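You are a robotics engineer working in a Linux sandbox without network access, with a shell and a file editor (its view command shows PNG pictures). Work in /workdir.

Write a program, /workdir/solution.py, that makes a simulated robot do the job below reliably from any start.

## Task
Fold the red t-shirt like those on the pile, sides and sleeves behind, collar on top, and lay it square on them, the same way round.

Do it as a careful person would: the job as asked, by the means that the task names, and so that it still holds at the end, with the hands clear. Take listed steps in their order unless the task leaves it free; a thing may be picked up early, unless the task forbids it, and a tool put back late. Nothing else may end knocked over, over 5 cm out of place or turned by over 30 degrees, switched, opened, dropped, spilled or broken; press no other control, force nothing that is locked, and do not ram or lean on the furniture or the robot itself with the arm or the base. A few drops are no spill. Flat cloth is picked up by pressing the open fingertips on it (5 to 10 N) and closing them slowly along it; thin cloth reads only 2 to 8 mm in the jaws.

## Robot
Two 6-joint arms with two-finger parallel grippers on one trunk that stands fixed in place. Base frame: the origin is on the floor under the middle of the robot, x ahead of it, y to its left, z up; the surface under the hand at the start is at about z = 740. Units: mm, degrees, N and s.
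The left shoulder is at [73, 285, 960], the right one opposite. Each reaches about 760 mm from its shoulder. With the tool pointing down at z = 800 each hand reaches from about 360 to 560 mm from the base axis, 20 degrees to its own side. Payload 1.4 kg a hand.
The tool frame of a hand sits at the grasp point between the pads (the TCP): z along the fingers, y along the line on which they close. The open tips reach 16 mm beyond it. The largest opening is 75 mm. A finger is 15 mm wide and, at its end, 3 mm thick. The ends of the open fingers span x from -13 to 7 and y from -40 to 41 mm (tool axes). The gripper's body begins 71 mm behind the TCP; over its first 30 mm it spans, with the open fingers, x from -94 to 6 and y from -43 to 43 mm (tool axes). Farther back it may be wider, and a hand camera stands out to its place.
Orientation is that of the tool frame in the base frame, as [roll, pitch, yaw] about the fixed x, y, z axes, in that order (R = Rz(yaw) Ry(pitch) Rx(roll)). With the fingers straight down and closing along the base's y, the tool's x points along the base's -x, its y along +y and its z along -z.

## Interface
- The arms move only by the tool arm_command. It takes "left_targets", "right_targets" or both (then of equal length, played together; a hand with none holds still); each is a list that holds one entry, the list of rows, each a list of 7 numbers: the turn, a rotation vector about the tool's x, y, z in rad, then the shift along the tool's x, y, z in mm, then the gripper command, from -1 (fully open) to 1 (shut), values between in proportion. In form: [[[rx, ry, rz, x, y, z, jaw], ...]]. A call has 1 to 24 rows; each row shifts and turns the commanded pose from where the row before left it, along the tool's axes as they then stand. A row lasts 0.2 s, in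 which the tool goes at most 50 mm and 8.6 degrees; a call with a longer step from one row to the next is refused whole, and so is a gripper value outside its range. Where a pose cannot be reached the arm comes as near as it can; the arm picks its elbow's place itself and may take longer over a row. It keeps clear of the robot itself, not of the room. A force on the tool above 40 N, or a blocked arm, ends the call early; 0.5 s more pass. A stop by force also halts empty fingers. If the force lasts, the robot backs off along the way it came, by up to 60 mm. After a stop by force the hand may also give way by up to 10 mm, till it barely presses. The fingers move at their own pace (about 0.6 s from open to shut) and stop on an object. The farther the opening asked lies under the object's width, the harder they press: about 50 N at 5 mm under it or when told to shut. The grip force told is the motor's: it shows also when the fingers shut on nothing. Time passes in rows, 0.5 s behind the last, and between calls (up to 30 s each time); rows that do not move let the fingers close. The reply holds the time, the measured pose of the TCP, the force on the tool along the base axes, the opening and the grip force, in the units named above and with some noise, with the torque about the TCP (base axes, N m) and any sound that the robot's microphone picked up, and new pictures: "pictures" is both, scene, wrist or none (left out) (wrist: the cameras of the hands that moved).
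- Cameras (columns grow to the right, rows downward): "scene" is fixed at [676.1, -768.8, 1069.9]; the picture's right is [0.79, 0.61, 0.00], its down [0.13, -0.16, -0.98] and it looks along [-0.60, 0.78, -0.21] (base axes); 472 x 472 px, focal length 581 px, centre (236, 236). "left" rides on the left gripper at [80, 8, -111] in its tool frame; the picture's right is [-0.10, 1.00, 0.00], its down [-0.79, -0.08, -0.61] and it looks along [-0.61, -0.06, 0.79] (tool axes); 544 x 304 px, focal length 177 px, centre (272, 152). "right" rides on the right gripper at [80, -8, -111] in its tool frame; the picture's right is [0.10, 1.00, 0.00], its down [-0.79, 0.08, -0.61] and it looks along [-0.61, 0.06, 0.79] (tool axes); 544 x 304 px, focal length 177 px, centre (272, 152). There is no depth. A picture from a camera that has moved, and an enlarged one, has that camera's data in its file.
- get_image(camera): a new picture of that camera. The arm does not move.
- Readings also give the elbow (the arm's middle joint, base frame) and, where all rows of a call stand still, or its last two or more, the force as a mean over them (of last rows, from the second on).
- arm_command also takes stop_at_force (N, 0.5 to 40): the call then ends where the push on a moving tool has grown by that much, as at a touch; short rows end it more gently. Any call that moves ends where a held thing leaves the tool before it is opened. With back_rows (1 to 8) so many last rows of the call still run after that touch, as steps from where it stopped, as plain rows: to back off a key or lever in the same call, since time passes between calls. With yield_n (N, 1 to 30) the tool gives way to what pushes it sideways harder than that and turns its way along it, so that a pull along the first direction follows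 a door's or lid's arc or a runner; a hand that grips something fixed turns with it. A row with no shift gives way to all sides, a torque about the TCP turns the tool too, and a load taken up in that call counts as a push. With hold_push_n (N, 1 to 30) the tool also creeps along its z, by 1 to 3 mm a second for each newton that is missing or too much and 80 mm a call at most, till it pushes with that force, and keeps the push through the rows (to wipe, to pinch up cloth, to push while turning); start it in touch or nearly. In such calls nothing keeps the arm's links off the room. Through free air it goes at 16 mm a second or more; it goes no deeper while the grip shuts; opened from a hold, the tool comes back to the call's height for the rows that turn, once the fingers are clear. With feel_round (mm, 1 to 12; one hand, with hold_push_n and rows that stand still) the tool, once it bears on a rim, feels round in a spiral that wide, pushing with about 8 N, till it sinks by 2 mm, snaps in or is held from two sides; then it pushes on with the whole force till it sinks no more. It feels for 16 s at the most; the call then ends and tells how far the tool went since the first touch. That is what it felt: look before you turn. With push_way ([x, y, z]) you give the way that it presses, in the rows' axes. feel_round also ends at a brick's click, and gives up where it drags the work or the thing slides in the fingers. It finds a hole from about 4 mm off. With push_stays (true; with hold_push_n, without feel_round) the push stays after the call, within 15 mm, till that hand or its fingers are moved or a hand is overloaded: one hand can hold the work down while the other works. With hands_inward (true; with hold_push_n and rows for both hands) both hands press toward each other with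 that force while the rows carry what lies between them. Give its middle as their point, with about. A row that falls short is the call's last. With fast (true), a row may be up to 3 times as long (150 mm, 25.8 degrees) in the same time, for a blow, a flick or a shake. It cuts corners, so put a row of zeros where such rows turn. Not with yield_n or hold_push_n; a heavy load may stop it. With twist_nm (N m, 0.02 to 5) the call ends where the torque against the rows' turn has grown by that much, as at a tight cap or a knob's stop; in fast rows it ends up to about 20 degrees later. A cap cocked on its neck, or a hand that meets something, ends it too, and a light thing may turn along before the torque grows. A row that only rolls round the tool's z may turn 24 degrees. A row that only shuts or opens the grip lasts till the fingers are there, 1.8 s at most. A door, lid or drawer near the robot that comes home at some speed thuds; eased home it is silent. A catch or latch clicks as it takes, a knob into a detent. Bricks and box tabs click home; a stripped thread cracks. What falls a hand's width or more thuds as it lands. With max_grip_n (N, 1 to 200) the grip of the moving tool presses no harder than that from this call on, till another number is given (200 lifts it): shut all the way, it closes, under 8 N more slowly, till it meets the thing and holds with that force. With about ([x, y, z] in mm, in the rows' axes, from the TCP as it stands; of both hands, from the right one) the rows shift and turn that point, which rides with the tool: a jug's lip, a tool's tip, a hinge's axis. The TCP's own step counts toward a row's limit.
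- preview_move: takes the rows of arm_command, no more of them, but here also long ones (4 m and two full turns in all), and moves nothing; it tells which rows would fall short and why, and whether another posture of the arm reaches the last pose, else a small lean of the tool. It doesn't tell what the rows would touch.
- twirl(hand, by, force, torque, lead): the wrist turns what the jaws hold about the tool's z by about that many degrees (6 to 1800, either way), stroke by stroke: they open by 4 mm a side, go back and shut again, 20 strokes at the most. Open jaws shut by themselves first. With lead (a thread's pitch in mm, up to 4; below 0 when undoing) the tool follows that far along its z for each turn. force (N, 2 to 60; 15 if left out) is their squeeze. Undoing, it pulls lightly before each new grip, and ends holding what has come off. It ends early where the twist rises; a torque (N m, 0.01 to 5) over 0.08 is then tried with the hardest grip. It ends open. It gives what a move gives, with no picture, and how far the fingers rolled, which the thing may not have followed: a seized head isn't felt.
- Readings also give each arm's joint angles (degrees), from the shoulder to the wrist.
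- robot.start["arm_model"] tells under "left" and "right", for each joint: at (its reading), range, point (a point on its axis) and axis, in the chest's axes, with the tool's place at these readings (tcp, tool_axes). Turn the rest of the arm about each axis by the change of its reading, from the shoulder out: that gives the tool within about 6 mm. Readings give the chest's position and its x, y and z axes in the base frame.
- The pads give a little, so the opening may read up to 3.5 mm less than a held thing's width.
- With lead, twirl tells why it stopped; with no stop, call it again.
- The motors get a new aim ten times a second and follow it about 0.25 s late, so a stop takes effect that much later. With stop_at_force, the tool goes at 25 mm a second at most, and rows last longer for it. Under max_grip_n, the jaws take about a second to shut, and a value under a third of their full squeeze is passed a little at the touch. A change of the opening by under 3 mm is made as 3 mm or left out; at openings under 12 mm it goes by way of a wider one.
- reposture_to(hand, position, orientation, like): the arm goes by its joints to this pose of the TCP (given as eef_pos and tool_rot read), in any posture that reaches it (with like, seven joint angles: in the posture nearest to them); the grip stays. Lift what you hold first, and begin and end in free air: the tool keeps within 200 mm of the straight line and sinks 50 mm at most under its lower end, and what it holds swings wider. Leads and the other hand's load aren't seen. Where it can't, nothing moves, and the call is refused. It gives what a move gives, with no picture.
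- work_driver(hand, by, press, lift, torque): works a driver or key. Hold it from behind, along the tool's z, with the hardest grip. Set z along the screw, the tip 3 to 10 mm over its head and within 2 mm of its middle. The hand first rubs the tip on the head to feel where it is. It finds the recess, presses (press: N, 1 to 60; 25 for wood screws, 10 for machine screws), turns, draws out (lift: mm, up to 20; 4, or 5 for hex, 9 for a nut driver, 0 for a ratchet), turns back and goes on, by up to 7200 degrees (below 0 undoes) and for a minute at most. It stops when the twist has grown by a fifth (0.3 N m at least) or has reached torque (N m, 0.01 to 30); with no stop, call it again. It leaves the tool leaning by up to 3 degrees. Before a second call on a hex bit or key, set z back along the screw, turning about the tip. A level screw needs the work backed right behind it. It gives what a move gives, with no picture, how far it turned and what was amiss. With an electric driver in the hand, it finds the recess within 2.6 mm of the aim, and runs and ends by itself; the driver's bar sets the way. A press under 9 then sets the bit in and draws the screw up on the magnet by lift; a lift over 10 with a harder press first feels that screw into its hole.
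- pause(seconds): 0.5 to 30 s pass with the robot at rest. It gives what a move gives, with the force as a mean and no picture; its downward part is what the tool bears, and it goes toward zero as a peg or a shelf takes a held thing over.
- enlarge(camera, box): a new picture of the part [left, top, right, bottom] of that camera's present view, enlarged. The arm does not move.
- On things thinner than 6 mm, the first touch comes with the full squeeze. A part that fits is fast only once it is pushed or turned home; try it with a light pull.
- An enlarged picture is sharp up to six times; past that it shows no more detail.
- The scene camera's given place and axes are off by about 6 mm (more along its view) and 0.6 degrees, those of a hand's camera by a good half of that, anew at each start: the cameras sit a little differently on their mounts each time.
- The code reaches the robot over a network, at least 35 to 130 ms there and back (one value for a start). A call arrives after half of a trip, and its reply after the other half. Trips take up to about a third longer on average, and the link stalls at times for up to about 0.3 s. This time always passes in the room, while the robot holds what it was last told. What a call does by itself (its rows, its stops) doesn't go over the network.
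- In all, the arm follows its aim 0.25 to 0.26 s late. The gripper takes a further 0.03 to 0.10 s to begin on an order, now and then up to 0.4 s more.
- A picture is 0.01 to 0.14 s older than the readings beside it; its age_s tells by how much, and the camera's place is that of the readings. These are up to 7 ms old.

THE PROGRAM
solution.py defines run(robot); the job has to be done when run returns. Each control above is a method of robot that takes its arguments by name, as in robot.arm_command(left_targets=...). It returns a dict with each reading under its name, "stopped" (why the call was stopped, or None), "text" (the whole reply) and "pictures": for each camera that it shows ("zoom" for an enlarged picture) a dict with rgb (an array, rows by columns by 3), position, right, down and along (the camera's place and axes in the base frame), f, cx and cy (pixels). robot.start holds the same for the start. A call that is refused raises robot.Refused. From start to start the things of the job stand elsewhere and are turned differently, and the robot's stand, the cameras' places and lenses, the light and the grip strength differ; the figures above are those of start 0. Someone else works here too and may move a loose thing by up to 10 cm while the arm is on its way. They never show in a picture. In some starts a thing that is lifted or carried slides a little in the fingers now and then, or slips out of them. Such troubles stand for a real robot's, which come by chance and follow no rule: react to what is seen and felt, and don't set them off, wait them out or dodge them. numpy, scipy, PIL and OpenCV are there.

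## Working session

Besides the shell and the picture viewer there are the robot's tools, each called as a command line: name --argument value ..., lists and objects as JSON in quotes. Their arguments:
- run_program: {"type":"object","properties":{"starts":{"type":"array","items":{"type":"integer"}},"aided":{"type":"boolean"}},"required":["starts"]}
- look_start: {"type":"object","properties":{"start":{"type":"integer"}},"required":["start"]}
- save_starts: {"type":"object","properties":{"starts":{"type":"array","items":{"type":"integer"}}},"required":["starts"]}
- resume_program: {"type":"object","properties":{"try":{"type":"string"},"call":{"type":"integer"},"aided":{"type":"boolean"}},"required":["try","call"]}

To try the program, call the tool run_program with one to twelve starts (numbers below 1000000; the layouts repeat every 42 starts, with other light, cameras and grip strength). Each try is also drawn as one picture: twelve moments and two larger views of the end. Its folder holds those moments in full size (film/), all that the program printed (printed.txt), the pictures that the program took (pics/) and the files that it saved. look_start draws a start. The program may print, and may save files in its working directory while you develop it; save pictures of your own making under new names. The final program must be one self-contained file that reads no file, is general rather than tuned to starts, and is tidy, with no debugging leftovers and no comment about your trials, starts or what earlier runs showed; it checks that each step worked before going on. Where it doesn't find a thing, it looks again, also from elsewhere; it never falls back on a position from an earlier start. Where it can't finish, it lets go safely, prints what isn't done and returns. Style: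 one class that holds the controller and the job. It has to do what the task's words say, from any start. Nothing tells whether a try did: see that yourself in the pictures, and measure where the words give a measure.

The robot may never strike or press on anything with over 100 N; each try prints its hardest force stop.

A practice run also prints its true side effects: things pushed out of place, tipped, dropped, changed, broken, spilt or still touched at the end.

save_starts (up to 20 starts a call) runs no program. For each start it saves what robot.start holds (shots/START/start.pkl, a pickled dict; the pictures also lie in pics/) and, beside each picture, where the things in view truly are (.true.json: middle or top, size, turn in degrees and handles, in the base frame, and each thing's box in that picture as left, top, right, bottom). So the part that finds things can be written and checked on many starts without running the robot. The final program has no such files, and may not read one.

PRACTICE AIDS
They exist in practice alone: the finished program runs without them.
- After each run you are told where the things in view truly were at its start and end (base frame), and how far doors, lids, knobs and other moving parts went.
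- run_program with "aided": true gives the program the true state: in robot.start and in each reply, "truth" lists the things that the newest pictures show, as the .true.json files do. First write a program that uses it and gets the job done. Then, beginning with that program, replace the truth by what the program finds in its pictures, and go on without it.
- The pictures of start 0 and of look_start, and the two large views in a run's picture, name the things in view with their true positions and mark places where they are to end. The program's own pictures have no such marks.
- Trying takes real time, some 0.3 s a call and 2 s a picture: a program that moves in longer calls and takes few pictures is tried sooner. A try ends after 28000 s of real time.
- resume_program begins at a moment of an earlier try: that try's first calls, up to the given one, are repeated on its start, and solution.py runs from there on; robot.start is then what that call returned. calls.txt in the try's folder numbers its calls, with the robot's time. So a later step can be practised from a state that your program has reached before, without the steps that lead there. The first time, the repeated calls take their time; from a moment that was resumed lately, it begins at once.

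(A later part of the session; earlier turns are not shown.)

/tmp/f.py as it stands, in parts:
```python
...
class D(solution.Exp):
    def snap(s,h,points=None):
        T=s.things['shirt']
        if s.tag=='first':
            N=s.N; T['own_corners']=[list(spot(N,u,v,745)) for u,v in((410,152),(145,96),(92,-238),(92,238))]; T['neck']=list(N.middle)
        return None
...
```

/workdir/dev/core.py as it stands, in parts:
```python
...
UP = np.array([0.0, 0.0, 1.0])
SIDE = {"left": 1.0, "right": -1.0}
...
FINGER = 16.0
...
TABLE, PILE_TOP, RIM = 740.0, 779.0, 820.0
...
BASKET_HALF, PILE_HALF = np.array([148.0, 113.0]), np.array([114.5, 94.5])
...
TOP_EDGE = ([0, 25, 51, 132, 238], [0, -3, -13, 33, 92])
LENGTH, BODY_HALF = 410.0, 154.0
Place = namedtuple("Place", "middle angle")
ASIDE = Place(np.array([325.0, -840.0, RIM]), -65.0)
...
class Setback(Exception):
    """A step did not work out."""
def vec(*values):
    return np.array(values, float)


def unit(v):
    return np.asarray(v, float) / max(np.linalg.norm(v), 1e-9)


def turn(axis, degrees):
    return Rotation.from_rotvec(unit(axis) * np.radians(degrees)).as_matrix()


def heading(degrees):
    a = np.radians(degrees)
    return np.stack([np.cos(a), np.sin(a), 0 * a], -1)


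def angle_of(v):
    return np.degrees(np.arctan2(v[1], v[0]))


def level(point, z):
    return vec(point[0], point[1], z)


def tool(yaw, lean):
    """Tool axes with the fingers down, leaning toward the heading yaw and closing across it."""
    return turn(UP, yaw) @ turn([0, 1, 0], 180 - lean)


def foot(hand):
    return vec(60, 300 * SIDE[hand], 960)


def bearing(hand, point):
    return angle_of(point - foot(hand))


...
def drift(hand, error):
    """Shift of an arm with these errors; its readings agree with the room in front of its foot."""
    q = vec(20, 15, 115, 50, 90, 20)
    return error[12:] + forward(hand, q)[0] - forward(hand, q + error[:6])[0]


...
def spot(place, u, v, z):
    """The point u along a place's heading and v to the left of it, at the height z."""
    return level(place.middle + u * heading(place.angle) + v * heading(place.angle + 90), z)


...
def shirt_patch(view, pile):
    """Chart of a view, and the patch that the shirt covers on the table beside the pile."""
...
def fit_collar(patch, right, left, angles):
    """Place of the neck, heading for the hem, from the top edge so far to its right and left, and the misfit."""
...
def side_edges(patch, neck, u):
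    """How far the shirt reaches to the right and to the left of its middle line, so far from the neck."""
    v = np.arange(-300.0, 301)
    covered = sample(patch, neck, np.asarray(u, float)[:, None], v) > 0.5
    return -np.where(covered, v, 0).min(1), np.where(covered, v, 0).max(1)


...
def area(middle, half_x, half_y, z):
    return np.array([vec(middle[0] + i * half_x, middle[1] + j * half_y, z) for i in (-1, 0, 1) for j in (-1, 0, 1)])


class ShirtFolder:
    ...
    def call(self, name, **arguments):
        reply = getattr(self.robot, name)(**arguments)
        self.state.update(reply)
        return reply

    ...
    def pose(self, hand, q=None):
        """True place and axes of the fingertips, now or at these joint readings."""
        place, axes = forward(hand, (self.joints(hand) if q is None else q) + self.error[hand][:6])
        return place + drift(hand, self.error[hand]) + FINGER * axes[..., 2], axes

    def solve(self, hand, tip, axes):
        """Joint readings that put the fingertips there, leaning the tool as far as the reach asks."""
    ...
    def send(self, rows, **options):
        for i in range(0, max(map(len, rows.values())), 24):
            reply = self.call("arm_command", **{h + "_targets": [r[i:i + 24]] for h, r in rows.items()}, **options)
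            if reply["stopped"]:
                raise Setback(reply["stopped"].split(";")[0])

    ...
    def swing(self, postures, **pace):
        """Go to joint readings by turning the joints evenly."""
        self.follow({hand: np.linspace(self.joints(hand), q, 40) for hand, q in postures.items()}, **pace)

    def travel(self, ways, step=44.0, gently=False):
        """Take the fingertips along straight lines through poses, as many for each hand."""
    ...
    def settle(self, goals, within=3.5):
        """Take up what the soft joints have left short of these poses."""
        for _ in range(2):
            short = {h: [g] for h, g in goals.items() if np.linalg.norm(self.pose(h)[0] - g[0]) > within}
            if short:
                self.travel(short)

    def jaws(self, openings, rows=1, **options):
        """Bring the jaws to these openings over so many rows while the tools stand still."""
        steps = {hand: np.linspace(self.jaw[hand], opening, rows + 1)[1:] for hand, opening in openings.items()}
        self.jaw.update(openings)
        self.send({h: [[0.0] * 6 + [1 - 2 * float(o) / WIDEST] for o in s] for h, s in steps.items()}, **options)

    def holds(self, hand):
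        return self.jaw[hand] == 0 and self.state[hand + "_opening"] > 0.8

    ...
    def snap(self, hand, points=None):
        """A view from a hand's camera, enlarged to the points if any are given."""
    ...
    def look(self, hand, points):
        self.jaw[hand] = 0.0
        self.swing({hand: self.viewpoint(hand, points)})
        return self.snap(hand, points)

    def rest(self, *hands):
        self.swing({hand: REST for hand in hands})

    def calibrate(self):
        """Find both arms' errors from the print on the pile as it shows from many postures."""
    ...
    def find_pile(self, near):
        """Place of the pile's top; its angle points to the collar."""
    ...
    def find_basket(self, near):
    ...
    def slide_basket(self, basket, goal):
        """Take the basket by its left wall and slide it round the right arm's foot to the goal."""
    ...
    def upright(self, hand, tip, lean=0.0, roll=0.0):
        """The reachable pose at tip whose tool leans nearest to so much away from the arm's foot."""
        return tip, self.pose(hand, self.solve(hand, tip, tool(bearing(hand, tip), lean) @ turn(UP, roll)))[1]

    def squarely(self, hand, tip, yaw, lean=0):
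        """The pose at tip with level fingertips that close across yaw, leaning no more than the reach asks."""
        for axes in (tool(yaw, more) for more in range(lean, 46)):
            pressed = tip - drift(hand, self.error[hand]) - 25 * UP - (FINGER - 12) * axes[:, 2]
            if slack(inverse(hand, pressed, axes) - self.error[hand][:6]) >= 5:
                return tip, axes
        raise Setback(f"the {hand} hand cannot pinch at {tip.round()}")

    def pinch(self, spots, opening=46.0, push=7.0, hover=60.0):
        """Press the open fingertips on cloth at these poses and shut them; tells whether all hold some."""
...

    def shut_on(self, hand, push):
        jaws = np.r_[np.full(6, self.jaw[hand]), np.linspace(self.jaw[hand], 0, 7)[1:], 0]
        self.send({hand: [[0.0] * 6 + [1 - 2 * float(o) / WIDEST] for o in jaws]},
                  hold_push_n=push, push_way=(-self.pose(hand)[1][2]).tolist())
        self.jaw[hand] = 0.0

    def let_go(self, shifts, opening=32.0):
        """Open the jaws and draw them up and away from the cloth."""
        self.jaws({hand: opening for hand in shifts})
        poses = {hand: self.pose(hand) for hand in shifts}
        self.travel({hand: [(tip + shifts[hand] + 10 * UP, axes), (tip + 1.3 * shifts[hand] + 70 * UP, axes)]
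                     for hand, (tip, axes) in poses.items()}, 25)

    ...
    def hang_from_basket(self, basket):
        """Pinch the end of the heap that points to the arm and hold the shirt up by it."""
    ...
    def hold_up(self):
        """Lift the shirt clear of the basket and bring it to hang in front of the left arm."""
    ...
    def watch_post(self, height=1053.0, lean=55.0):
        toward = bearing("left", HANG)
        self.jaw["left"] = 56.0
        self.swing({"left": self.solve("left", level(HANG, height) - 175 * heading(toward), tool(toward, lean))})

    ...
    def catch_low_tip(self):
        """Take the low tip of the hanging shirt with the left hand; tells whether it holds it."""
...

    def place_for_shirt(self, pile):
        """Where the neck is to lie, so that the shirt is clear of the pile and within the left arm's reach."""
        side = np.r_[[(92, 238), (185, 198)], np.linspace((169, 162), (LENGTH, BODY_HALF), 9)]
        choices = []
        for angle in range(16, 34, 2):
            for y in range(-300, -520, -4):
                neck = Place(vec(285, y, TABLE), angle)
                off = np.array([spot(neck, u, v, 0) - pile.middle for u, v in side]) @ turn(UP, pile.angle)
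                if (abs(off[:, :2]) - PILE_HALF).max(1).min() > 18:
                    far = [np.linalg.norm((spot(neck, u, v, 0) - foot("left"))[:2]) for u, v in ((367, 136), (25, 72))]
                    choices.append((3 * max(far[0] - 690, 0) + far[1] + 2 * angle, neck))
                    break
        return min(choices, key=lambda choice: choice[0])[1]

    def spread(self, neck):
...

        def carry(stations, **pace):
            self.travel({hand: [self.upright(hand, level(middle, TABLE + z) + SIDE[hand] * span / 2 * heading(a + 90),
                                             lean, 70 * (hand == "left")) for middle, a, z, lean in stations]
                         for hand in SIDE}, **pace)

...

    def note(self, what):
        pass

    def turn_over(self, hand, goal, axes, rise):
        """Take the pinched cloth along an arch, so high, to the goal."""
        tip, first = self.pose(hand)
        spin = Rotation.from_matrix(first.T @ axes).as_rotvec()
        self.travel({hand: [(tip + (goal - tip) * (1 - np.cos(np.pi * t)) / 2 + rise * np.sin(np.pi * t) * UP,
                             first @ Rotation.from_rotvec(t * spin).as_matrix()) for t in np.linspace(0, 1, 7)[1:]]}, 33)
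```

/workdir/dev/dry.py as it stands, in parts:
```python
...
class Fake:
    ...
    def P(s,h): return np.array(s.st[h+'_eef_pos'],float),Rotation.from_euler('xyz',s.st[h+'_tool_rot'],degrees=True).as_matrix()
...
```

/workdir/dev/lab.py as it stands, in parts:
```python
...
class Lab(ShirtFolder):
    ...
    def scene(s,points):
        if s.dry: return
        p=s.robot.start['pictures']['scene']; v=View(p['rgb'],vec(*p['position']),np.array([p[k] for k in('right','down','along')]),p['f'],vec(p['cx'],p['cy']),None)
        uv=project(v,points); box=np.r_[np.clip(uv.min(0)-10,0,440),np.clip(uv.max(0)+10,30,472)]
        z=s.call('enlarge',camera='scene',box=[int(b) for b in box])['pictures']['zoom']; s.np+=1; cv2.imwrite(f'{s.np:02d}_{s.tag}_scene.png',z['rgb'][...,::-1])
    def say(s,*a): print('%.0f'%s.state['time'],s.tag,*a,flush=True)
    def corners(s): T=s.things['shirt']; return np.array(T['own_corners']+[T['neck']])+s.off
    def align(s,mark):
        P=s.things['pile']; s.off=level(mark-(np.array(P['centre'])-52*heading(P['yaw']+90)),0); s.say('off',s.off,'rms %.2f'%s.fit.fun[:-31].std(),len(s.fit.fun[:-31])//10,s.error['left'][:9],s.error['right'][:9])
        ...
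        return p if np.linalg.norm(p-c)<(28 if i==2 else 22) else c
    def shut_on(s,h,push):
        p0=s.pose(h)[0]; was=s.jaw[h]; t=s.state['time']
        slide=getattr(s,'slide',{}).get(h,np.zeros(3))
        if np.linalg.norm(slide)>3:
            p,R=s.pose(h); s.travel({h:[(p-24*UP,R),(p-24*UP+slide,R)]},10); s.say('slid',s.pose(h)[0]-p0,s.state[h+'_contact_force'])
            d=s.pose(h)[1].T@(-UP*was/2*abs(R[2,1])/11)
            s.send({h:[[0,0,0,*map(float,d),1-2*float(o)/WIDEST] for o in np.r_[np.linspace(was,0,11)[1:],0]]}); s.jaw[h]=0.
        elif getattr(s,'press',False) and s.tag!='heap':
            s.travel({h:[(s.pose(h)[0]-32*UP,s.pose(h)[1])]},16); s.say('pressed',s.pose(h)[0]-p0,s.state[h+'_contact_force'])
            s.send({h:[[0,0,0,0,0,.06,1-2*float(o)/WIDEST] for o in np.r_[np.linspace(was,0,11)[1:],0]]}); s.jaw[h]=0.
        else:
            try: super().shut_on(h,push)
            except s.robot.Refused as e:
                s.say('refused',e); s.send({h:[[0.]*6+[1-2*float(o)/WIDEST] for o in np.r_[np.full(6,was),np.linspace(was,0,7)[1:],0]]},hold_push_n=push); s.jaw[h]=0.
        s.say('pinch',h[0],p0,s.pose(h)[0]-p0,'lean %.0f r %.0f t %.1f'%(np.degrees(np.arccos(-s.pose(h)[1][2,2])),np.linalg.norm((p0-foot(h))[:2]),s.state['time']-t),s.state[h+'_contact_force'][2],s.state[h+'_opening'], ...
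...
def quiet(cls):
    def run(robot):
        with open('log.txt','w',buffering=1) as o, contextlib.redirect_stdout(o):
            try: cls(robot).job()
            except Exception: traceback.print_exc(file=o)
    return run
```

View /workdir/view/m.jpg

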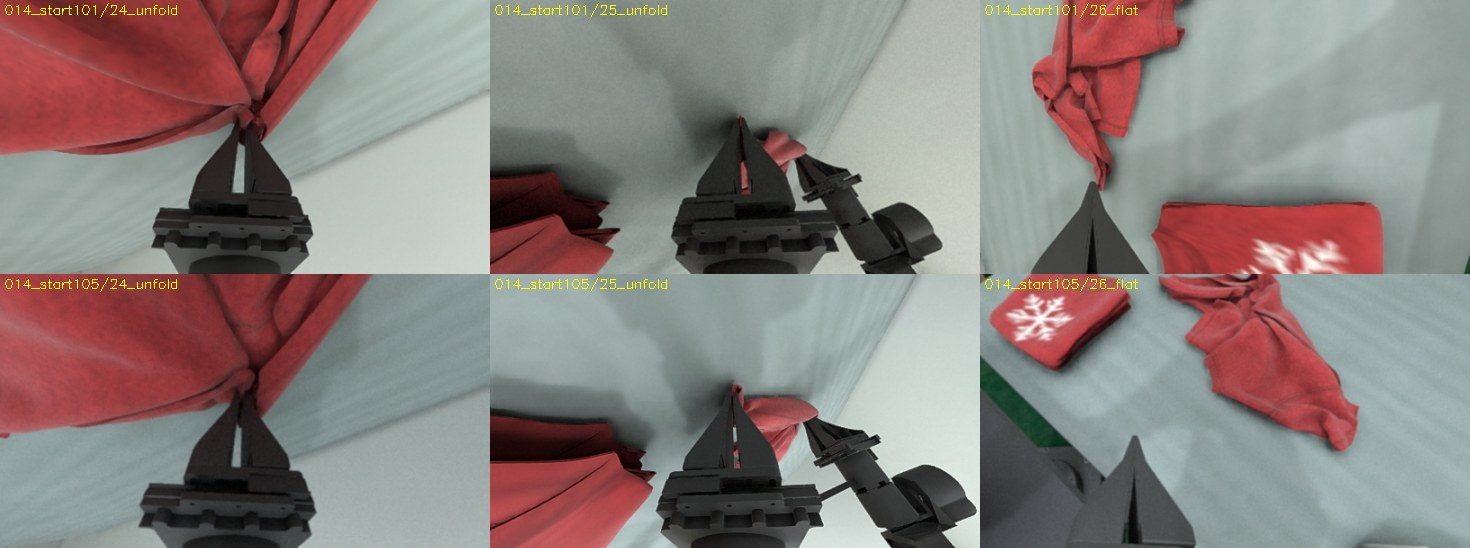

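```bash
cd /workdir; cp solution.py dev/exp14.py
python3 - <<'E'
s=open('dev/core.py').read()
s=s.replace("pressed = tip - drift(hand, self.error[hand]) - 25 * UP - (FINGER - 12) * axes[:, 2]","pressed = tip - drift(hand, self.error[hand]) - 22 * UP - (FINGER - 4) * axes[:, 2]").replace("self.error[hand][:6]) >= 5:","self.error[hand][:6]) >= 3:")
s=s.replace('''    return np.array([vec(middle[0] + i * half_x, middle[1] + j * half_y, z) for i in (-1, 0, 1) for j in (-1, 0, 1)])
''','''    return region(Place(middle, 0), (-half_x, half_x), (-half_y, half_y), z)


def region(place, along, across, z):
    """A grid of points over a rectangle that is given along and across a place's heading."""
    return np.array([spot(place, u, v, z) for u in np.linspace(*along, 5) for v in np.linspace(*across, 7)])
''')
a=s.index('    def place_for_shirt('); b=s.index('        def carry(stations, **pace):')
s=s[:a]+'''    def place_for_shirt(self, pile, angle=36.0):
        """Where the neck is to lie, so that the left sleeve is clear of the pile."""
        edge = min(spot(pile, u, -PILE_HALF[1], 0)[1] for u in (-PILE_HALF[0], 0))
        return Place(vec(297, min(edge - 280, -392), TABLE), angle)

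    def spread(self, neck):
        """Stretch the shirt between the hands and draw it out on the table, away from the robot."""
        span = np.linalg.norm(self.pose("left")[0] - self.pose("right")[0]) + 18
        angle = neck.angle - 48
        end = spot(neck, 414, 106, 0) - span / 2 * heading(angle + 90)
        run = (end[0] - 208) / heading(angle)[0]

'''+s[b:]
open('dev/core.py','w').write(s)
s=open('dev/lab.py').read()
a=s.index('    def shut_on('); b=s.index('    def note(')
s=s[:a]+'''    def shut_on(s,h,push):
        p0=s.pose(h)[0]; t=s.state['time']; super().shut_on(h,push)
        s.say('pinch',h[0],p0,s.pose(h)[0]-p0,'lean %.0f r %.0f t %.1f'%(np.degrees(np.arccos(-s.pose(h)[1][2,2])),np.linalg.norm((p0-foot(h))[:2]),s.state['time']-t),s.state[h+'_contact_force'][2],s.state[h+'_opening'],s.state[h+'_grip_force'])
        if s.state[h+'_grip_force']<28 and not s.dry:
            s.send({h:[[0.]*6+[1.]]*3},max_grip_n=(50,200)[s.no%2]); s.say('squeeze',s.state[h+'_opening'],s.state[h+'_grip_force'])
'''+s[b:]
open('dev/lab.py','w').write(s)
E
cat > solution.py <<'E'
import sys; sys.path.insert(0,'/workdir/dev')
from lab import *
PLAN={108:'A0',109:'A1',110:'A0',111:'A1',112:'A0',113:'A0',114:'B84',115:'B110',116:'B135',117:'C749',118:'C751',119:'C753'}
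class Exp(Lab):
    def top(s,tag,N,r,l,hand='right',U=(-30,220),V=(-200,250)):
        s.tag=tag; v=s.look(hand,region(N,U,V,TABLE)); T=s.things['shirt']
        if s.dry: return N,None
        rgb,patch=shirt_patch(v,s.pile); M,m=fit_collar(patch,r,l,N.angle+np.arange(-30,31,3)); C=s.corners()
        s.say('open',T['lies_open'],'neck',M.middle,'%.1f misfit %.2f'%(M.angle,m),'err',M.middle-C[4],((C-M.middle)@turn(UP,M.angle)).round().astype(int).tolist())
        s.say('edges',*side_edges(patch,M,[30,80,130,180,240,300,360,395]))
        if np.linalg.norm((M.middle-C[4])[:2])>22: M=Place(level(C[4],TABLE),N.angle); s.say('fallback')
        return M,patch
    def try_pinch(s,make,op=46.):
        for i in range(2):
            if s.pinch(make(i),op if i==0 else 56.,7. if i==0 else 10.): return
            s.let_go({h:np.zeros(3) for h in make(0)},40.)
        raise Setback('empty pinch')
    def tall(s,m,hx,hy,z0,z1): s.scene(np.r_[area(m,hx,hy,z0),area(m,hx,hy,z1)])
    def drop_left(s):
        s.jaws({'left':40.}); tip,ax=s.pose('left'); s.travel({'left':[(tip-35*ax[:,2]+8*UP,ax),(tip-60*ax[:,2]+90*UP,ax)]},25)
    def park(s): s.jaw['left']=0; s.swing({'left':s.solve('left',vec(380,70,1000),tool(-70,25))})
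    def fold_sleeve(s,N,sg,HW,style):
        s.tag='sleeve'+'23'[sg>0]; ua=N.angle
        if style: g=(125,183); yaw=ua; entry=160
        else: g=(128,198 if sg>0 else 186); yaw=ua+(60 if sg>0 else -76); entry=g[1]-9
        s.try_pinch(lambda i:{'right':s.squarely('right',spot(N,g[0],sg*(g[1]-10*i),TABLE+4),yaw)})
        goal=spot(N,g[0],sg*(2*HW-entry+6),TABLE+(16 if sg<0 else 24)); s.turn_over('right',goal,s.pose('right')[1],.75*(entry-HW))
        s.let_go({'right':-sg*14*heading(ua+90)},36.)
    def take_top(s,N,vl,vr,op=46.):
        def pt(v,i=0): return spot(N,np.interp(abs(v),*TOP_EDGE)+op/2+6+8*i,v,TABLE+8)
        far=np.linalg.norm((pt(vl)-foot('left'))[:2])-655
        if far>18:
            s.tag='drag'; s.try_pinch(lambda i:{'right':s.squarely('right',pt(vl-8,i),N.angle-90)}); d=(far+12)*unit(level(foot('left')-pt(vl),0)); p,R=s.pose('right')
            s.travel({'right':[(level(p+d,TABLE+14),R)]},20); s.let_go({'right':np.zeros(3)},44.); N=s.top('dragged',Place(N.middle+d,N.angle-5),65,65,V=(-130,130))[0]
        s.tag='lift'; s.try_pinch(lambda i:{'left':s.squarely('left',pt(vl,i),bearing('left',pt(vl))),'right':s.squarely('right',pt(-vr,i),N.angle-65)},op)
        tips={h:s.pose(h)[0] for h in SIDE}; s.span=np.linalg.norm(tips['left']-tips['right'])+2; mid=(tips['left']+tips['right'])/2
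        s.twist={h:angle_of(s.pose(h)[1][:,1])-90-N.angle for h in SIDE}; s.say('span',s.span,s.twist)
        return N,mid,(mid-N.middle)@heading(N.angle)
    def carry(s,stations,**pace):
        ways={h:[] for h in SIDE}
        for m,a in stations:
            for h in SIDE:
                p=m+SIDE[h]*s.span/2*heading(a+90); b=bearing(h,p); yaw=max(a+(s.twist[h]+180)%360-180,b-100)
                ways[h].append((p,s.pose(h,s.solve(h,p,turn(heading(a),-SIDE[h]*14)@tool(yaw,0)))[1]))
        s.travel(ways,**pace)
    def zlay(s,N,mid,inset):
        pile=s.pile; A=pile.angle; ua=N.angle; hang=LENGTH-inset-20; at=lambda a,z:(pile.middle+a*heading(A)+z*UP,A)
        end=114-13-inset-4; topl=end+108; low=hang-topl-26
        s.carry([(mid+45*heading(ua)+130*UP,ua),(mid+70*heading(ua)+(hang+75)*UP,ua-8)],step=36); s.tall(mid+70*heading(ua),80,140,745,1200)
        s.carry([at(-108+low+8,hang+45)],gently=True); s.tag='over'; s.call('pause',seconds=1); s.snap('left'); s.snap('right'); s.tall(pile.middle,110,130,760,1200); s.note('hangs')
        s.carry([at(-108+low,hang-4),at(-108,hang-4-low)],step=30); s.tag='low'; s.snap('left'); s.snap('right'); s.tall(pile.middle,140,130,760,1000); s.note('low')
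        s.carry([at(-108+topl*.5,(hang-low+30)/2+8),at(end,30)],step=30); s.note('set'); s.tall(pile.middle,150,150,760,840)
        s.let_go({h:24*heading(A) for h in SIDE},32.)
    def job(s):
        plan=PLAN[s.no]; HW=84; s.say(plan)
        mark=s.calibrate(); s.align(mark)
        s.tag='pile'; s.pile=pile=s.find_pile(mark+vec(50,0,0)); P=s.things['pile']; s.say(pile,pile.middle-P['centre']-s.off,pile.angle-P['yaw']-90); s.rest('left')
        s.tag='basket'; home=s.find_basket(Place(vec(420,-310,RIM),0)); B0=s.things['basket']
        s.slide_basket(home,ASIDE)
        s.tag='aside'; basket=s.find_basket(ASIDE)
        s.tag='heap'; s.watch_post()
        for i in range(2):
            if s.hang_from_basket(basket): break
            s.let_go({'right':vec(0,0,40)})
        s.hold_up(); s.tag='hang'
        for i in range(3):
            ok=s.catch_low_tip(); s.say('caught',s.state['left_opening'],(s.corners()[0]-s.pose('left')[0])@s.pose('left')[1],'span',np.linalg.norm(s.pose('left')[0]-s.pose('right')[0]))
            if ok: break
        else: return
        s.tag='lay'; N=s.place_for_shirt(pile)
        if plan[0]=='C': N=Place(N.middle+vec(-12,-25,0),32)
        s.N=N; s.say('aim',N); s.spread(N); s.note('laid')
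        if plan[0]=='A':
            s.drop_left(); N,patch=s.top('first',N,110,238,'left'); s.park(); s.tag='sleeve2'
            s.turn_over('right',spot(N,128,8,TABLE+18),s.pose('right')[1],62); s.let_go({'right':14*heading(N.angle+90)},44.); s.snap('left',region(N,(-30,400),(-200,250),TABLE))
            s.fold_sleeve(N,1,HW,s.no%4>1)
        elif plan[0]=='B':
            s.let_go({'right':12*heading(N.angle-70)},44.); s.drop_left(); s.park(); N,patch=s.top('first',N,110,238); V=int(plan[1:])
            N,mid,inset=s.take_top(N,V,V); hang=LENGTH-inset-20; M=Place(vec(262,s.N.middle[1]-12,TABLE),26); at=lambda u,z:(spot(M,u,0,TABLE+z),M.angle); s.tag='lay2'
            s.carry([(mid+45*heading(N.angle)+130*UP,N.angle),at(170,hang+70)],step=36); s.carry([at(415,hang+40)],gently=True); s.call('pause',seconds=1); s.snap('left'); s.snap('right'); s.tall(spot(M,415,0,0),80,200,745,1200); s.note('hangs')
            s.carry([at(405,hang-8),at(215,hang*.52),at(inset+25,42),at(inset,18)],step=33); s.let_go({h:-20*heading(M.angle) for h in SIDE},36.); s.park()
            N,patch=s.top('flat',M,100,100,U=(-30,420),V=(-220,220)); s.scene(area(spot(N,200,0,0),215,230,TABLE))
            for sg,i in ((-1,2),(1,3)):
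                c=(s.corners()[i]-N.middle)@turn(UP,N.angle)
                if sg*c[1]<135: continue
                s.tag='sleeve%d'%i; s.try_pinch(lambda j:{'right':s.squarely('right',spot(N,c[0]+22,c[1]-sg*(32+8*j),TABLE+8),N.angle)})
                s.turn_over('right',spot(N,120,-sg*8,TABLE+20),s.pose('right')[1],62); s.let_go({'right':-sg*14*heading(N.angle+90)},36.)
        else:
            s.let_go({'right':12*heading(N.angle-70)},44.); N,patch=s.top('first',N,110,238); ua=N.angle; s.tag='unfold'
            c=s.corners()[1]; e=unit(level(spot(N,175,-162,0)-c,0)); b=turn(UP,43)@e; R=tool(angle_of(b),0); s.jaw['right']=64.; s.say('corner',c)
            s.swing({'right':s.solve('right',level(c+22*b,810),R)})
            for i in range(3):
                c=s.corners()[1]; g=(level(c+(22+3*i)*b,int(plan[1:])-2*i),R); s.jaw['right']=64.; s.travel({'right':[(g[0]+16*UP,R)]}); s.settle({'right':(g[0]+16*UP,R)}); s.travel({'right':[g]},10); s.settle({'right':g},1.6); s.snap('right'); p=s.pose('right')[0]
                s.jaws({'right':0.},4); s.say('nip',p-g[0],s.state['right_opening'],s.state['right_contact_force']); s.travel({'right':[(s.pose('right')[0]+40*UP,R)]}); s.snap('right'); s.note('raised')
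                if s.holds('right'): break
            else: return
            flat=spot(N,388,-134,TABLE+16); s.turn_over('right',flat,s.upright('right',flat,0,bearing('right',flat)-(ua-30))[1],95); s.note('out'); s.snap('right')
            goal=spot(N,366,-(2*HW-134+18),TABLE+14); s.turn_over('right',goal,s.pose('right')[1],34); s.let_go({'right':12*heading(ua+90)},40.); s.drop_left(); s.park()
            N,patch=s.top('flat',N,110,238,U=(-30,420),V=(-220,240)); ua=N.angle
            if s.things['shirt']['lies_open']<.62: return
            s.tag='hem0'; c=s.corners()[0]; s.try_pinch(lambda i:{'right':s.squarely('right',level(c-(34+8*i)*heading(ua+38),TABLE+5),ua+35)})
            s.turn_over('right',spot(N,362,2*HW-130+18,TABLE+14),s.pose('right')[1],34); s.let_go({'right':-12*heading(ua+90)},40.)
            for sg in (-1,1): s.fold_sleeve(N,sg,HW,s.no%2)
        N2,patch=s.top('strip',N,65,65,U=(-30,420),V=(-130,150)); s.scene(area(spot(N,200,0,0),215,170,TABLE)); N=Place(N2.middle,N.angle); w=(HW,HW)
        if patch is not None: w=np.clip(np.median(side_edges(patch,N,[30,40,50]),1),72,104)
        s.say('w',w); s.zlay(*(s.take_top(N,58,58,56.) if plan=='A1' else s.take_top(N,w[1]-14,w[0]-14,50.)))
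        s.tag='end'; s.rest('right'); s.look('left',area(pile.middle,160,150,790)); s.scene(area(pile.middle,150,150,790)); s.say(s.things['shirt'],s.things['pile']); s.rest('left')
        s.tag='back'; s.slide_basket(s.find_basket(ASIDE),home); b=s.find_basket(home); s.say(b.middle-home.middle,b.angle-home.angle,s.things['basket']['centre'],B0['centre']); s.rest('right')
run=quiet(Exp)
E
python3 - <<'E'
s=open('/tmp/f.py').read()
s=s.replace("T['neck']=list(N.middle)","T['neck']=list(N.middle); T['lies_open']=.9")
open('/tmp/f.py','w').write(s)
E
python3 -W ignore /tmp/f.py $(seq 108 119) | grep -E "=====|FAKE|Error|aim|drag pinch" | cut -c1-200
```

```text
===== 108 [356.0, -27.0, 771.0] -3.0
59 lay aim Place(middle=array([ 297. , -401.4,  740. ]), angle=36.0)
===== t 157
===== 109 [359.0, -10.0, 771.0] 6.0
61 lay aim Place(middle=array([ 297., -396.,  740.]), angle=36.0)
FAKE lift {'hands': -18}
FAKE over {'hands': -1}
FAKE low {'hands': -4}
FAKE low {'hands': -4}
FAKE low {'hands': -4}
===== t 159
===== 110 [361.0, -13.0, 771.0] 3.0
59 lay aim Place(middle=array([ 297. , -393.4,  740. ]), angle=36.0)
===== t 157
===== 111 [357.0, -8.0, 771.0] -10.0
62 lay aim Place(middle=array([ 297., -392.,  740.]), angle=36.0)
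FAKE low {'hands': -1}
FAKE low {'hands': -1}
FAKE low {'hands': -1}
===== t 152
===== 112 [350.0, -20.0, 771.0] -2.0
54 lay aim Place(middle=array([ 297. , -394.4,  740. ]), angle=36.0)
===== t 145
===== 113 [372.0, -16.0, 771.0] 4.0
60 lay aim Place(middle=array([ 297. , -398.3,  740. ]), angle=36.0)
===== t 164
===== 114 [362.0, -36.0, 771.0] 7.0
53 lay aim Place(middle=array([ 297. , -423.7,  740. ]), angle=36.0)
139 drag pinch r [ 256.6 -369.4  760. ] [ -0.   0. -12.] lean 0 r 208 t 3.2 0.0 4 0.1
===== t 203
===== 115 [354.0, -16.0, 771.0] -5.0
60 lay aim Place(middle=array([ 297., -392.,  740.]), angle=36.0)
===== t 194
===== 116 [347.0, 2.0, 771.0] 5.0
51 lay aim Place(middle=array([ 297., -392.,  740.]), angle=36.0)
===== t 184
===== 117 [349.0, -28.0, 771.0] 4.0
58 lay aim Place(middle=array([ 285. , -435.3,  740. ]), angle=32)
145 drag pinch r [ 272.7 -369.8  760. ] [ -0.   0. -12.] lean 0 r 224 t 3.2 0.1 4 0.0
===== t 209
===== 118 [358.0, -9.0, 771.0] -3.0
52 lay aim Place(middle=array([ 285., -417.,  740.]), angle=32)
136 drag pinch r [ 272.7 -351.6  760. ] [  0.  -0. -12.] lean nan r 219 t 3.2 -0.4 4 0.0
===== t 203
===== 119 [364.0, -43.0, 771.0] 7.0
56 lay aim Place(middle=array([ 285. , -455.7,  740. ]), angle=32)
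FAKE hem0 {'hands': -10}
140 drag pinch r [ 272.7 -390.3  760. ] [  0.   0. -12.] lean 0 r 231 t 3.2 0.3 4 0.0
===== t 205
```

```bash
cd /workdir && ls && wc -l solution.py dev/*.py && cat solution.py
```

```text
dev
pics
runs
shots
solution.py
start0
tools
view
  109 solution.py
  217 dev/base.py
  696 dev/core.py
   35 dev/dry.py
  120 dev/exp13.py
  102 dev/exp14.py
   30 dev/fake.py
   47 dev/lab.py
 1356 total
import sys; sys.path.insert(0,'/workdir/dev')
from lab import *
PLAN={108:'A0',109:'A1',110:'A0',111:'A1',112:'A0',113:'A0',114:'B84',115:'B110',116:'B135',117:'C749',118:'C751',119:'C753'}
class Exp(Lab):
    def top(s,tag,N,r,l,hand='right',U=(-30,220),V=(-200,250)):
        s.tag=tag; v=s.look(hand,region(N,U,V,TABLE)); T=s.things['shirt']
        if s.dry: return N,None
        rgb,patch=shirt_patch(v,s.pile); M,m=fit_collar(patch,r,l,N.angle+np.arange(-30,31,3)); C=s.corners()
        s.say('open',T['lies_open'],'neck',M.middle,'%.1f misfit %.2f'%(M.angle,m),'err',M.middle-C[4],((C-M.middle)@turn(UP,M.angle)).round().astype(int).tolist())
        s.say('edges',*side_edges(patch,M,[30,80,130,180,240,300,360,395]))
        if np.linalg.norm((M.middle-C[4])[:2])>22: M=Place(level(C[4],TABLE),N.angle); s.say('fallback')
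        return M,patch
    def try_pinch(s,make,op=46.):
        for i in range(2):
            if s.pinch(make(i),op if i==0 else 56.,7. if i==0 else 10.): return
            s.let_go({h:np.zeros(3) for h in make(0)},40.)
        raise Setback('empty pinch')
    def tall(s,m,hx,hy,z0,z1): s.scene(np.r_[area(m,hx,hy,z0),area(m,hx,hy,z1)])
    def drop_left(s):
        s.jaws({'left':40.}); tip,ax=s.pose('left'); s.travel({'left':[(tip-35*ax[:,2]+8*UP,ax),(tip-60*ax[:,2]+90*UP,ax)]},25)
    def park(s): s.jaw['left']=0; s.swing({'left':s.solve('left',vec(380,70,1000),tool(-70,25))})
    def fold_sleeve(s,N,sg,HW,style):
        s.tag='sleeve'+'23'[sg>0]; ua=N.angle
        if style: g=(125,183); yaw=ua; entry=160
        else: g=(128,198 if sg>0 else 186); yaw=ua+(60 if sg>0 else -76); entry=g[1]-9
        s.try_pinch(lambda i:{'right':s.squarely('right',spot(N,g[0],sg*(g[1]-10*i),TABLE+4),yaw)})
        goal=spot(N,g[0],sg*(2*HW-entry+6),TABLE+(16 if sg<0 else 24)); s.turn_over('right',goal,s.pose('right')[1],.75*(entry-HW))
        s.let_go({'right':-sg*14*heading(ua+90)},36.)
    def take_top(s,N,vl,vr,op=46.):
        def pt(v,i=0): return spot(N,np.interp(abs(v),*TOP_EDGE)+op/2+6+8*i,v,TABLE+8)
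        far=np.linalg.norm((pt(vl)-foot('left'))[:2])-655
        if far>18:
            s.tag='drag'; s.try_pinch(lambda i:{'right':s.squarely('right',pt(vl-8,i),N.angle-90)}); d=(far+12)*unit(level(foot('left')-pt(vl),0)); p,R=s.pose('right')
            s.travel({'right':[(level(p+d,TABLE+14),R)]},20); s.let_go({'right':np.zeros(3)},44.); N=s.top('dragged',Place(N.middle+d,N.angle-5),65,65,V=(-130,130))[0]
        s.tag='lift'; s.try_pinch(lambda i:{'left':s.squarely('left',pt(vl,i),bearing('left',pt(vl))),'right':s.squarely('right',pt(-vr,i),N.angle-65)},op)
        tips={h:s.pose(h)[0] for h in SIDE}; s.span=np.linalg.norm(tips['left']-tips['right'])+2; mid=(tips['left']+tips['right'])/2
        s.twist={h:angle_of(s.pose(h)[1][:,1])-90-N.angle for h in SIDE}; s.say('span',s.span,s.twist)
        return N,mid,(mid-N.middle)@heading(N.angle)
    def carry(s,stations,**pace):
        ways={h:[] for h in SIDE}
        for m,a in stations:
            for h in SIDE:
                p=m+SIDE[h]*s.span/2*heading(a+90); b=bearing(h,p); yaw=max(a+(s.twist[h]+180)%360-180,b-100)
                ways[h].append((p,s.pose(h,s.solve(h,p,turn(heading(a),-SIDE[h]*14)@tool(yaw,0)))[1]))
        s.travel(ways,**pace)
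    def zlay(s,N,mid,inset):
        pile=s.pile; A=pile.angle; ua=N.angle; hang=LENGTH-inset-20; at=lambda a,z:(pile.middle+a*heading(A)+z*UP,A)
        end=114-13-inset-4; topl=end+108; low=hang-topl-26
        s.carry([(mid+45*heading(ua)+130*UP,ua),(mid+70*heading(ua)+(hang+75)*UP,ua-8)],step=36); s.tall(mid+70*heading(ua),80,140,745,1200)
        s.carry([at(-108+low+8,hang+45)],gently=True); s.tag='over'; s.call('pause',seconds=1); s.snap('left'); s.snap('right'); s.tall(pile.middle,110,130,760,1200); s.note('hangs')
        s.carry([at(-108+low,hang-4),at(-108,hang-4-low)],step=30); s.tag='low'; s.snap('left'); s.snap('right'); s.tall(pile.middle,140,130,760,1000); s.note('low')
        s.carry([at(-108+topl*.5,(hang-low+30)/2+8),at(end,30)],step=30); s.note('set'); s.tall(pile.middle,150,150,760,840)
        s.let_go({h:24*heading(A) for h in SIDE},32.)
    def job(s):
        plan=PLAN[s.no]; HW=84; s.say(plan)
        mark=s.calibrate(); s.align(mark)
        s.tag='pile'; s.pile=pile=s.find_pile(mark+vec(50,0,0)); P=s.things['pile']; s.say(pile,pile.middle-P['centre']-s.off,pile.angle-P['yaw']-90); s.rest('left')
        s.tag='basket'; home=s.find_basket(Place(vec(420,-310,RIM),0)); B0=s.things['basket']
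        s.slide_basket(home,ASIDE)
        s.tag='aside'; basket=s.find_basket(ASIDE)
        s.tag='heap'; s.watch_post()
        for i in range(2):
            if s.hang_from_basket(basket): break
            s.let_go({'right':vec(0,0,40)})
        s.hold_up(); s.tag='hang'
        for i in range(3):
            ok=s.catch_low_tip(); s.say('caught',s.state['left_opening'],(s.corners()[0]-s.pose('left')[0])@s.pose('left')[1],'span',np.linalg.norm(s.pose('left')[0]-s.pose('right')[0]))
            if ok: break
        else: return
        s.tag='lay'; N=s.place_for_shirt(pile)
        if plan[0]=='C': N=Place(N.middle+vec(-12,-25,0),32)
        s.N=N; s.say('aim',N); s.spread(N); s.note('laid')
        if plan[0]=='A':
            s.drop_left(); N,patch=s.top('first',N,110,238,'left'); s.park(); s.tag='sleeve2'
            s.turn_over('right',spot(N,128,8,TABLE+18),s.pose('right')[1],62); s.let_go({'right':14*heading(N.angle+90)},44.); s.snap('left',region(N,(-30,400),(-200,250),TABLE))
            s.fold_sleeve(N,1,HW,s.no%4>1)
        elif plan[0]=='B':
            s.let_go({'right':12*heading(N.angle-70)},44.); s.drop_left(); s.park(); N,patch=s.top('first',N,110,238); V=int(plan[1:])
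            N,mid,inset=s.take_top(N,V,V); hang=LENGTH-inset-20; M=Place(vec(262,s.N.middle[1]-12,TABLE),26); at=lambda u,z:(spot(M,u,0,TABLE+z),M.angle); s.tag='lay2'
            s.carry([(mid+45*heading(N.angle)+130*UP,N.angle),at(170,hang+70)],step=36); s.carry([at(415,hang+40)],gently=True); s.call('pause',seconds=1); s.snap('left'); s.snap('right'); s.tall(spot(M,415,0,0),80,200,745,1200); s.note('hangs')
            s.carry([at(405,hang-8),at(215,hang*.52),at(inset+25,42),at(inset,18)],step=33); s.let_go({h:-20*heading(M.angle) for h in SIDE},36.); s.park()
            N,patch=s.top('flat',M,100,100,U=(-30,420),V=(-220,220)); s.scene(area(spot(N,200,0,0),215,230,TABLE))
            for sg,i in ((-1,2),(1,3)):
                c=(s.corners()[i]-N.middle)@turn(UP,N.angle)
                if sg*c[1]<135: continue
                s.tag='sleeve%d'%i; s.try_pinch(lambda j:{'right':s.squarely('right',spot(N,c[0]+22,c[1]-sg*(32+8*j),TABLE+8),N.angle)})
                s.turn_over('right',spot(N,120,-sg*8,TABLE+20),s.pose('right')[1],62); s.let_go({'right':-sg*14*heading(N.angle+90)},36.)
        else:
            s.let_go({'right':12*heading(N.angle-70)},44.); N,patch=s.top('first',N,110,238); ua=N.angle; s.tag='unfold'
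            c=s.corners()[1]; e=unit(level(spot(N,175,-162,0)-c,0)); b=turn(UP,43)@e; R=tool(angle_of(b),0); s.jaw['right']=64.; s.say('corner',c)
            s.swing({'right':s.solve('right',level(c+22*b,810),R)})
            for i in range(3):
                c=s.corners()[1]; g=(level(c+(22+3*i)*b,int(plan[1:])-2*i),R); s.jaw['right']=64.; s.travel({'right':[(g[0]+16*UP,R)]}); s.settle({'right':(g[0]+16*UP,R)}); s.travel({'right':[g]},10); s.settle({'right':g},1.6); s.snap('right'); p=s.pose('right')[0]
                s.jaws({'right':0.},4); s.say('nip',p-g[0],s.state['right_opening'],s.state['right_contact_force']); s.travel({'right':[(s.pose('right')[0]+40*UP,R)]}); s.snap('right'); s.note('raised')
                if s.holds('right'): break
            else: return
            flat=spot(N,388,-134,TABLE+16); s.turn_over('right',flat,s.upright('right',flat,0,bearing('right',flat)-(ua-30))[1],95); s.note('out'); s.snap('right')
            goal=spot(N,366,-(2*HW-134+18),TABLE+14); s.turn_over('right',goal,s.pose('right')[1],34); s.let_go({'right':12*heading(ua+90)},40.); s.drop_left(); s.park()
            N,patch=s.top('flat',N,110,238,U=(-30,420),V=(-220,240)); ua=N.angle
            if s.things['shirt']['lies_open']<.62: return
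            s.tag='hem0'; c=s.corners()[0]; s.try_pinch(lambda i:{'right':s.squarely('right',level(c-(34+8*i)*heading(ua+38),TABLE+5),ua+35)})
            s.turn_over('right',spot(N,362,2*HW-130+18,TABLE+14),s.pose('right')[1],34); s.let_go({'right':-12*heading(ua+90)},40.)
            for sg in (-1,1): s.fold_sleeve(N,sg,HW,s.no%2)
        N2,patch=s.top('strip',N,65,65,U=(-30,420),V=(-130,150)); s.scene(area(spot(N,200,0,0),215,170,TABLE)); N=Place(N2.middle,N.angle); w=(HW,HW)
        if patch is not None: w=np.clip(np.median(side_edges(patch,N,[30,40,50]),1),72,104)
        s.say('w',w); s.zlay(*(s.take_top(N,58,58,56.) if plan=='A1' else s.take_top(N,w[1]-14,w[0]-14,50.)))
        s.tag='end'; s.rest('right'); s.look('left',area(pile.middle,160,150,790)); s.scene(area(pile.middle,150,150,790)); s.say(s.things['shirt'],s.things['pile']); s.rest('left')
        s.tag='back'; s.slide_basket(s.find_basket(ASIDE),home); b=s.find_basket(home); s.say(b.middle-home.middle,b.angle-home.angle,s.things['basket']['centre'],B0['centre']); s.rest('right')
run=quiet(Exp)
```

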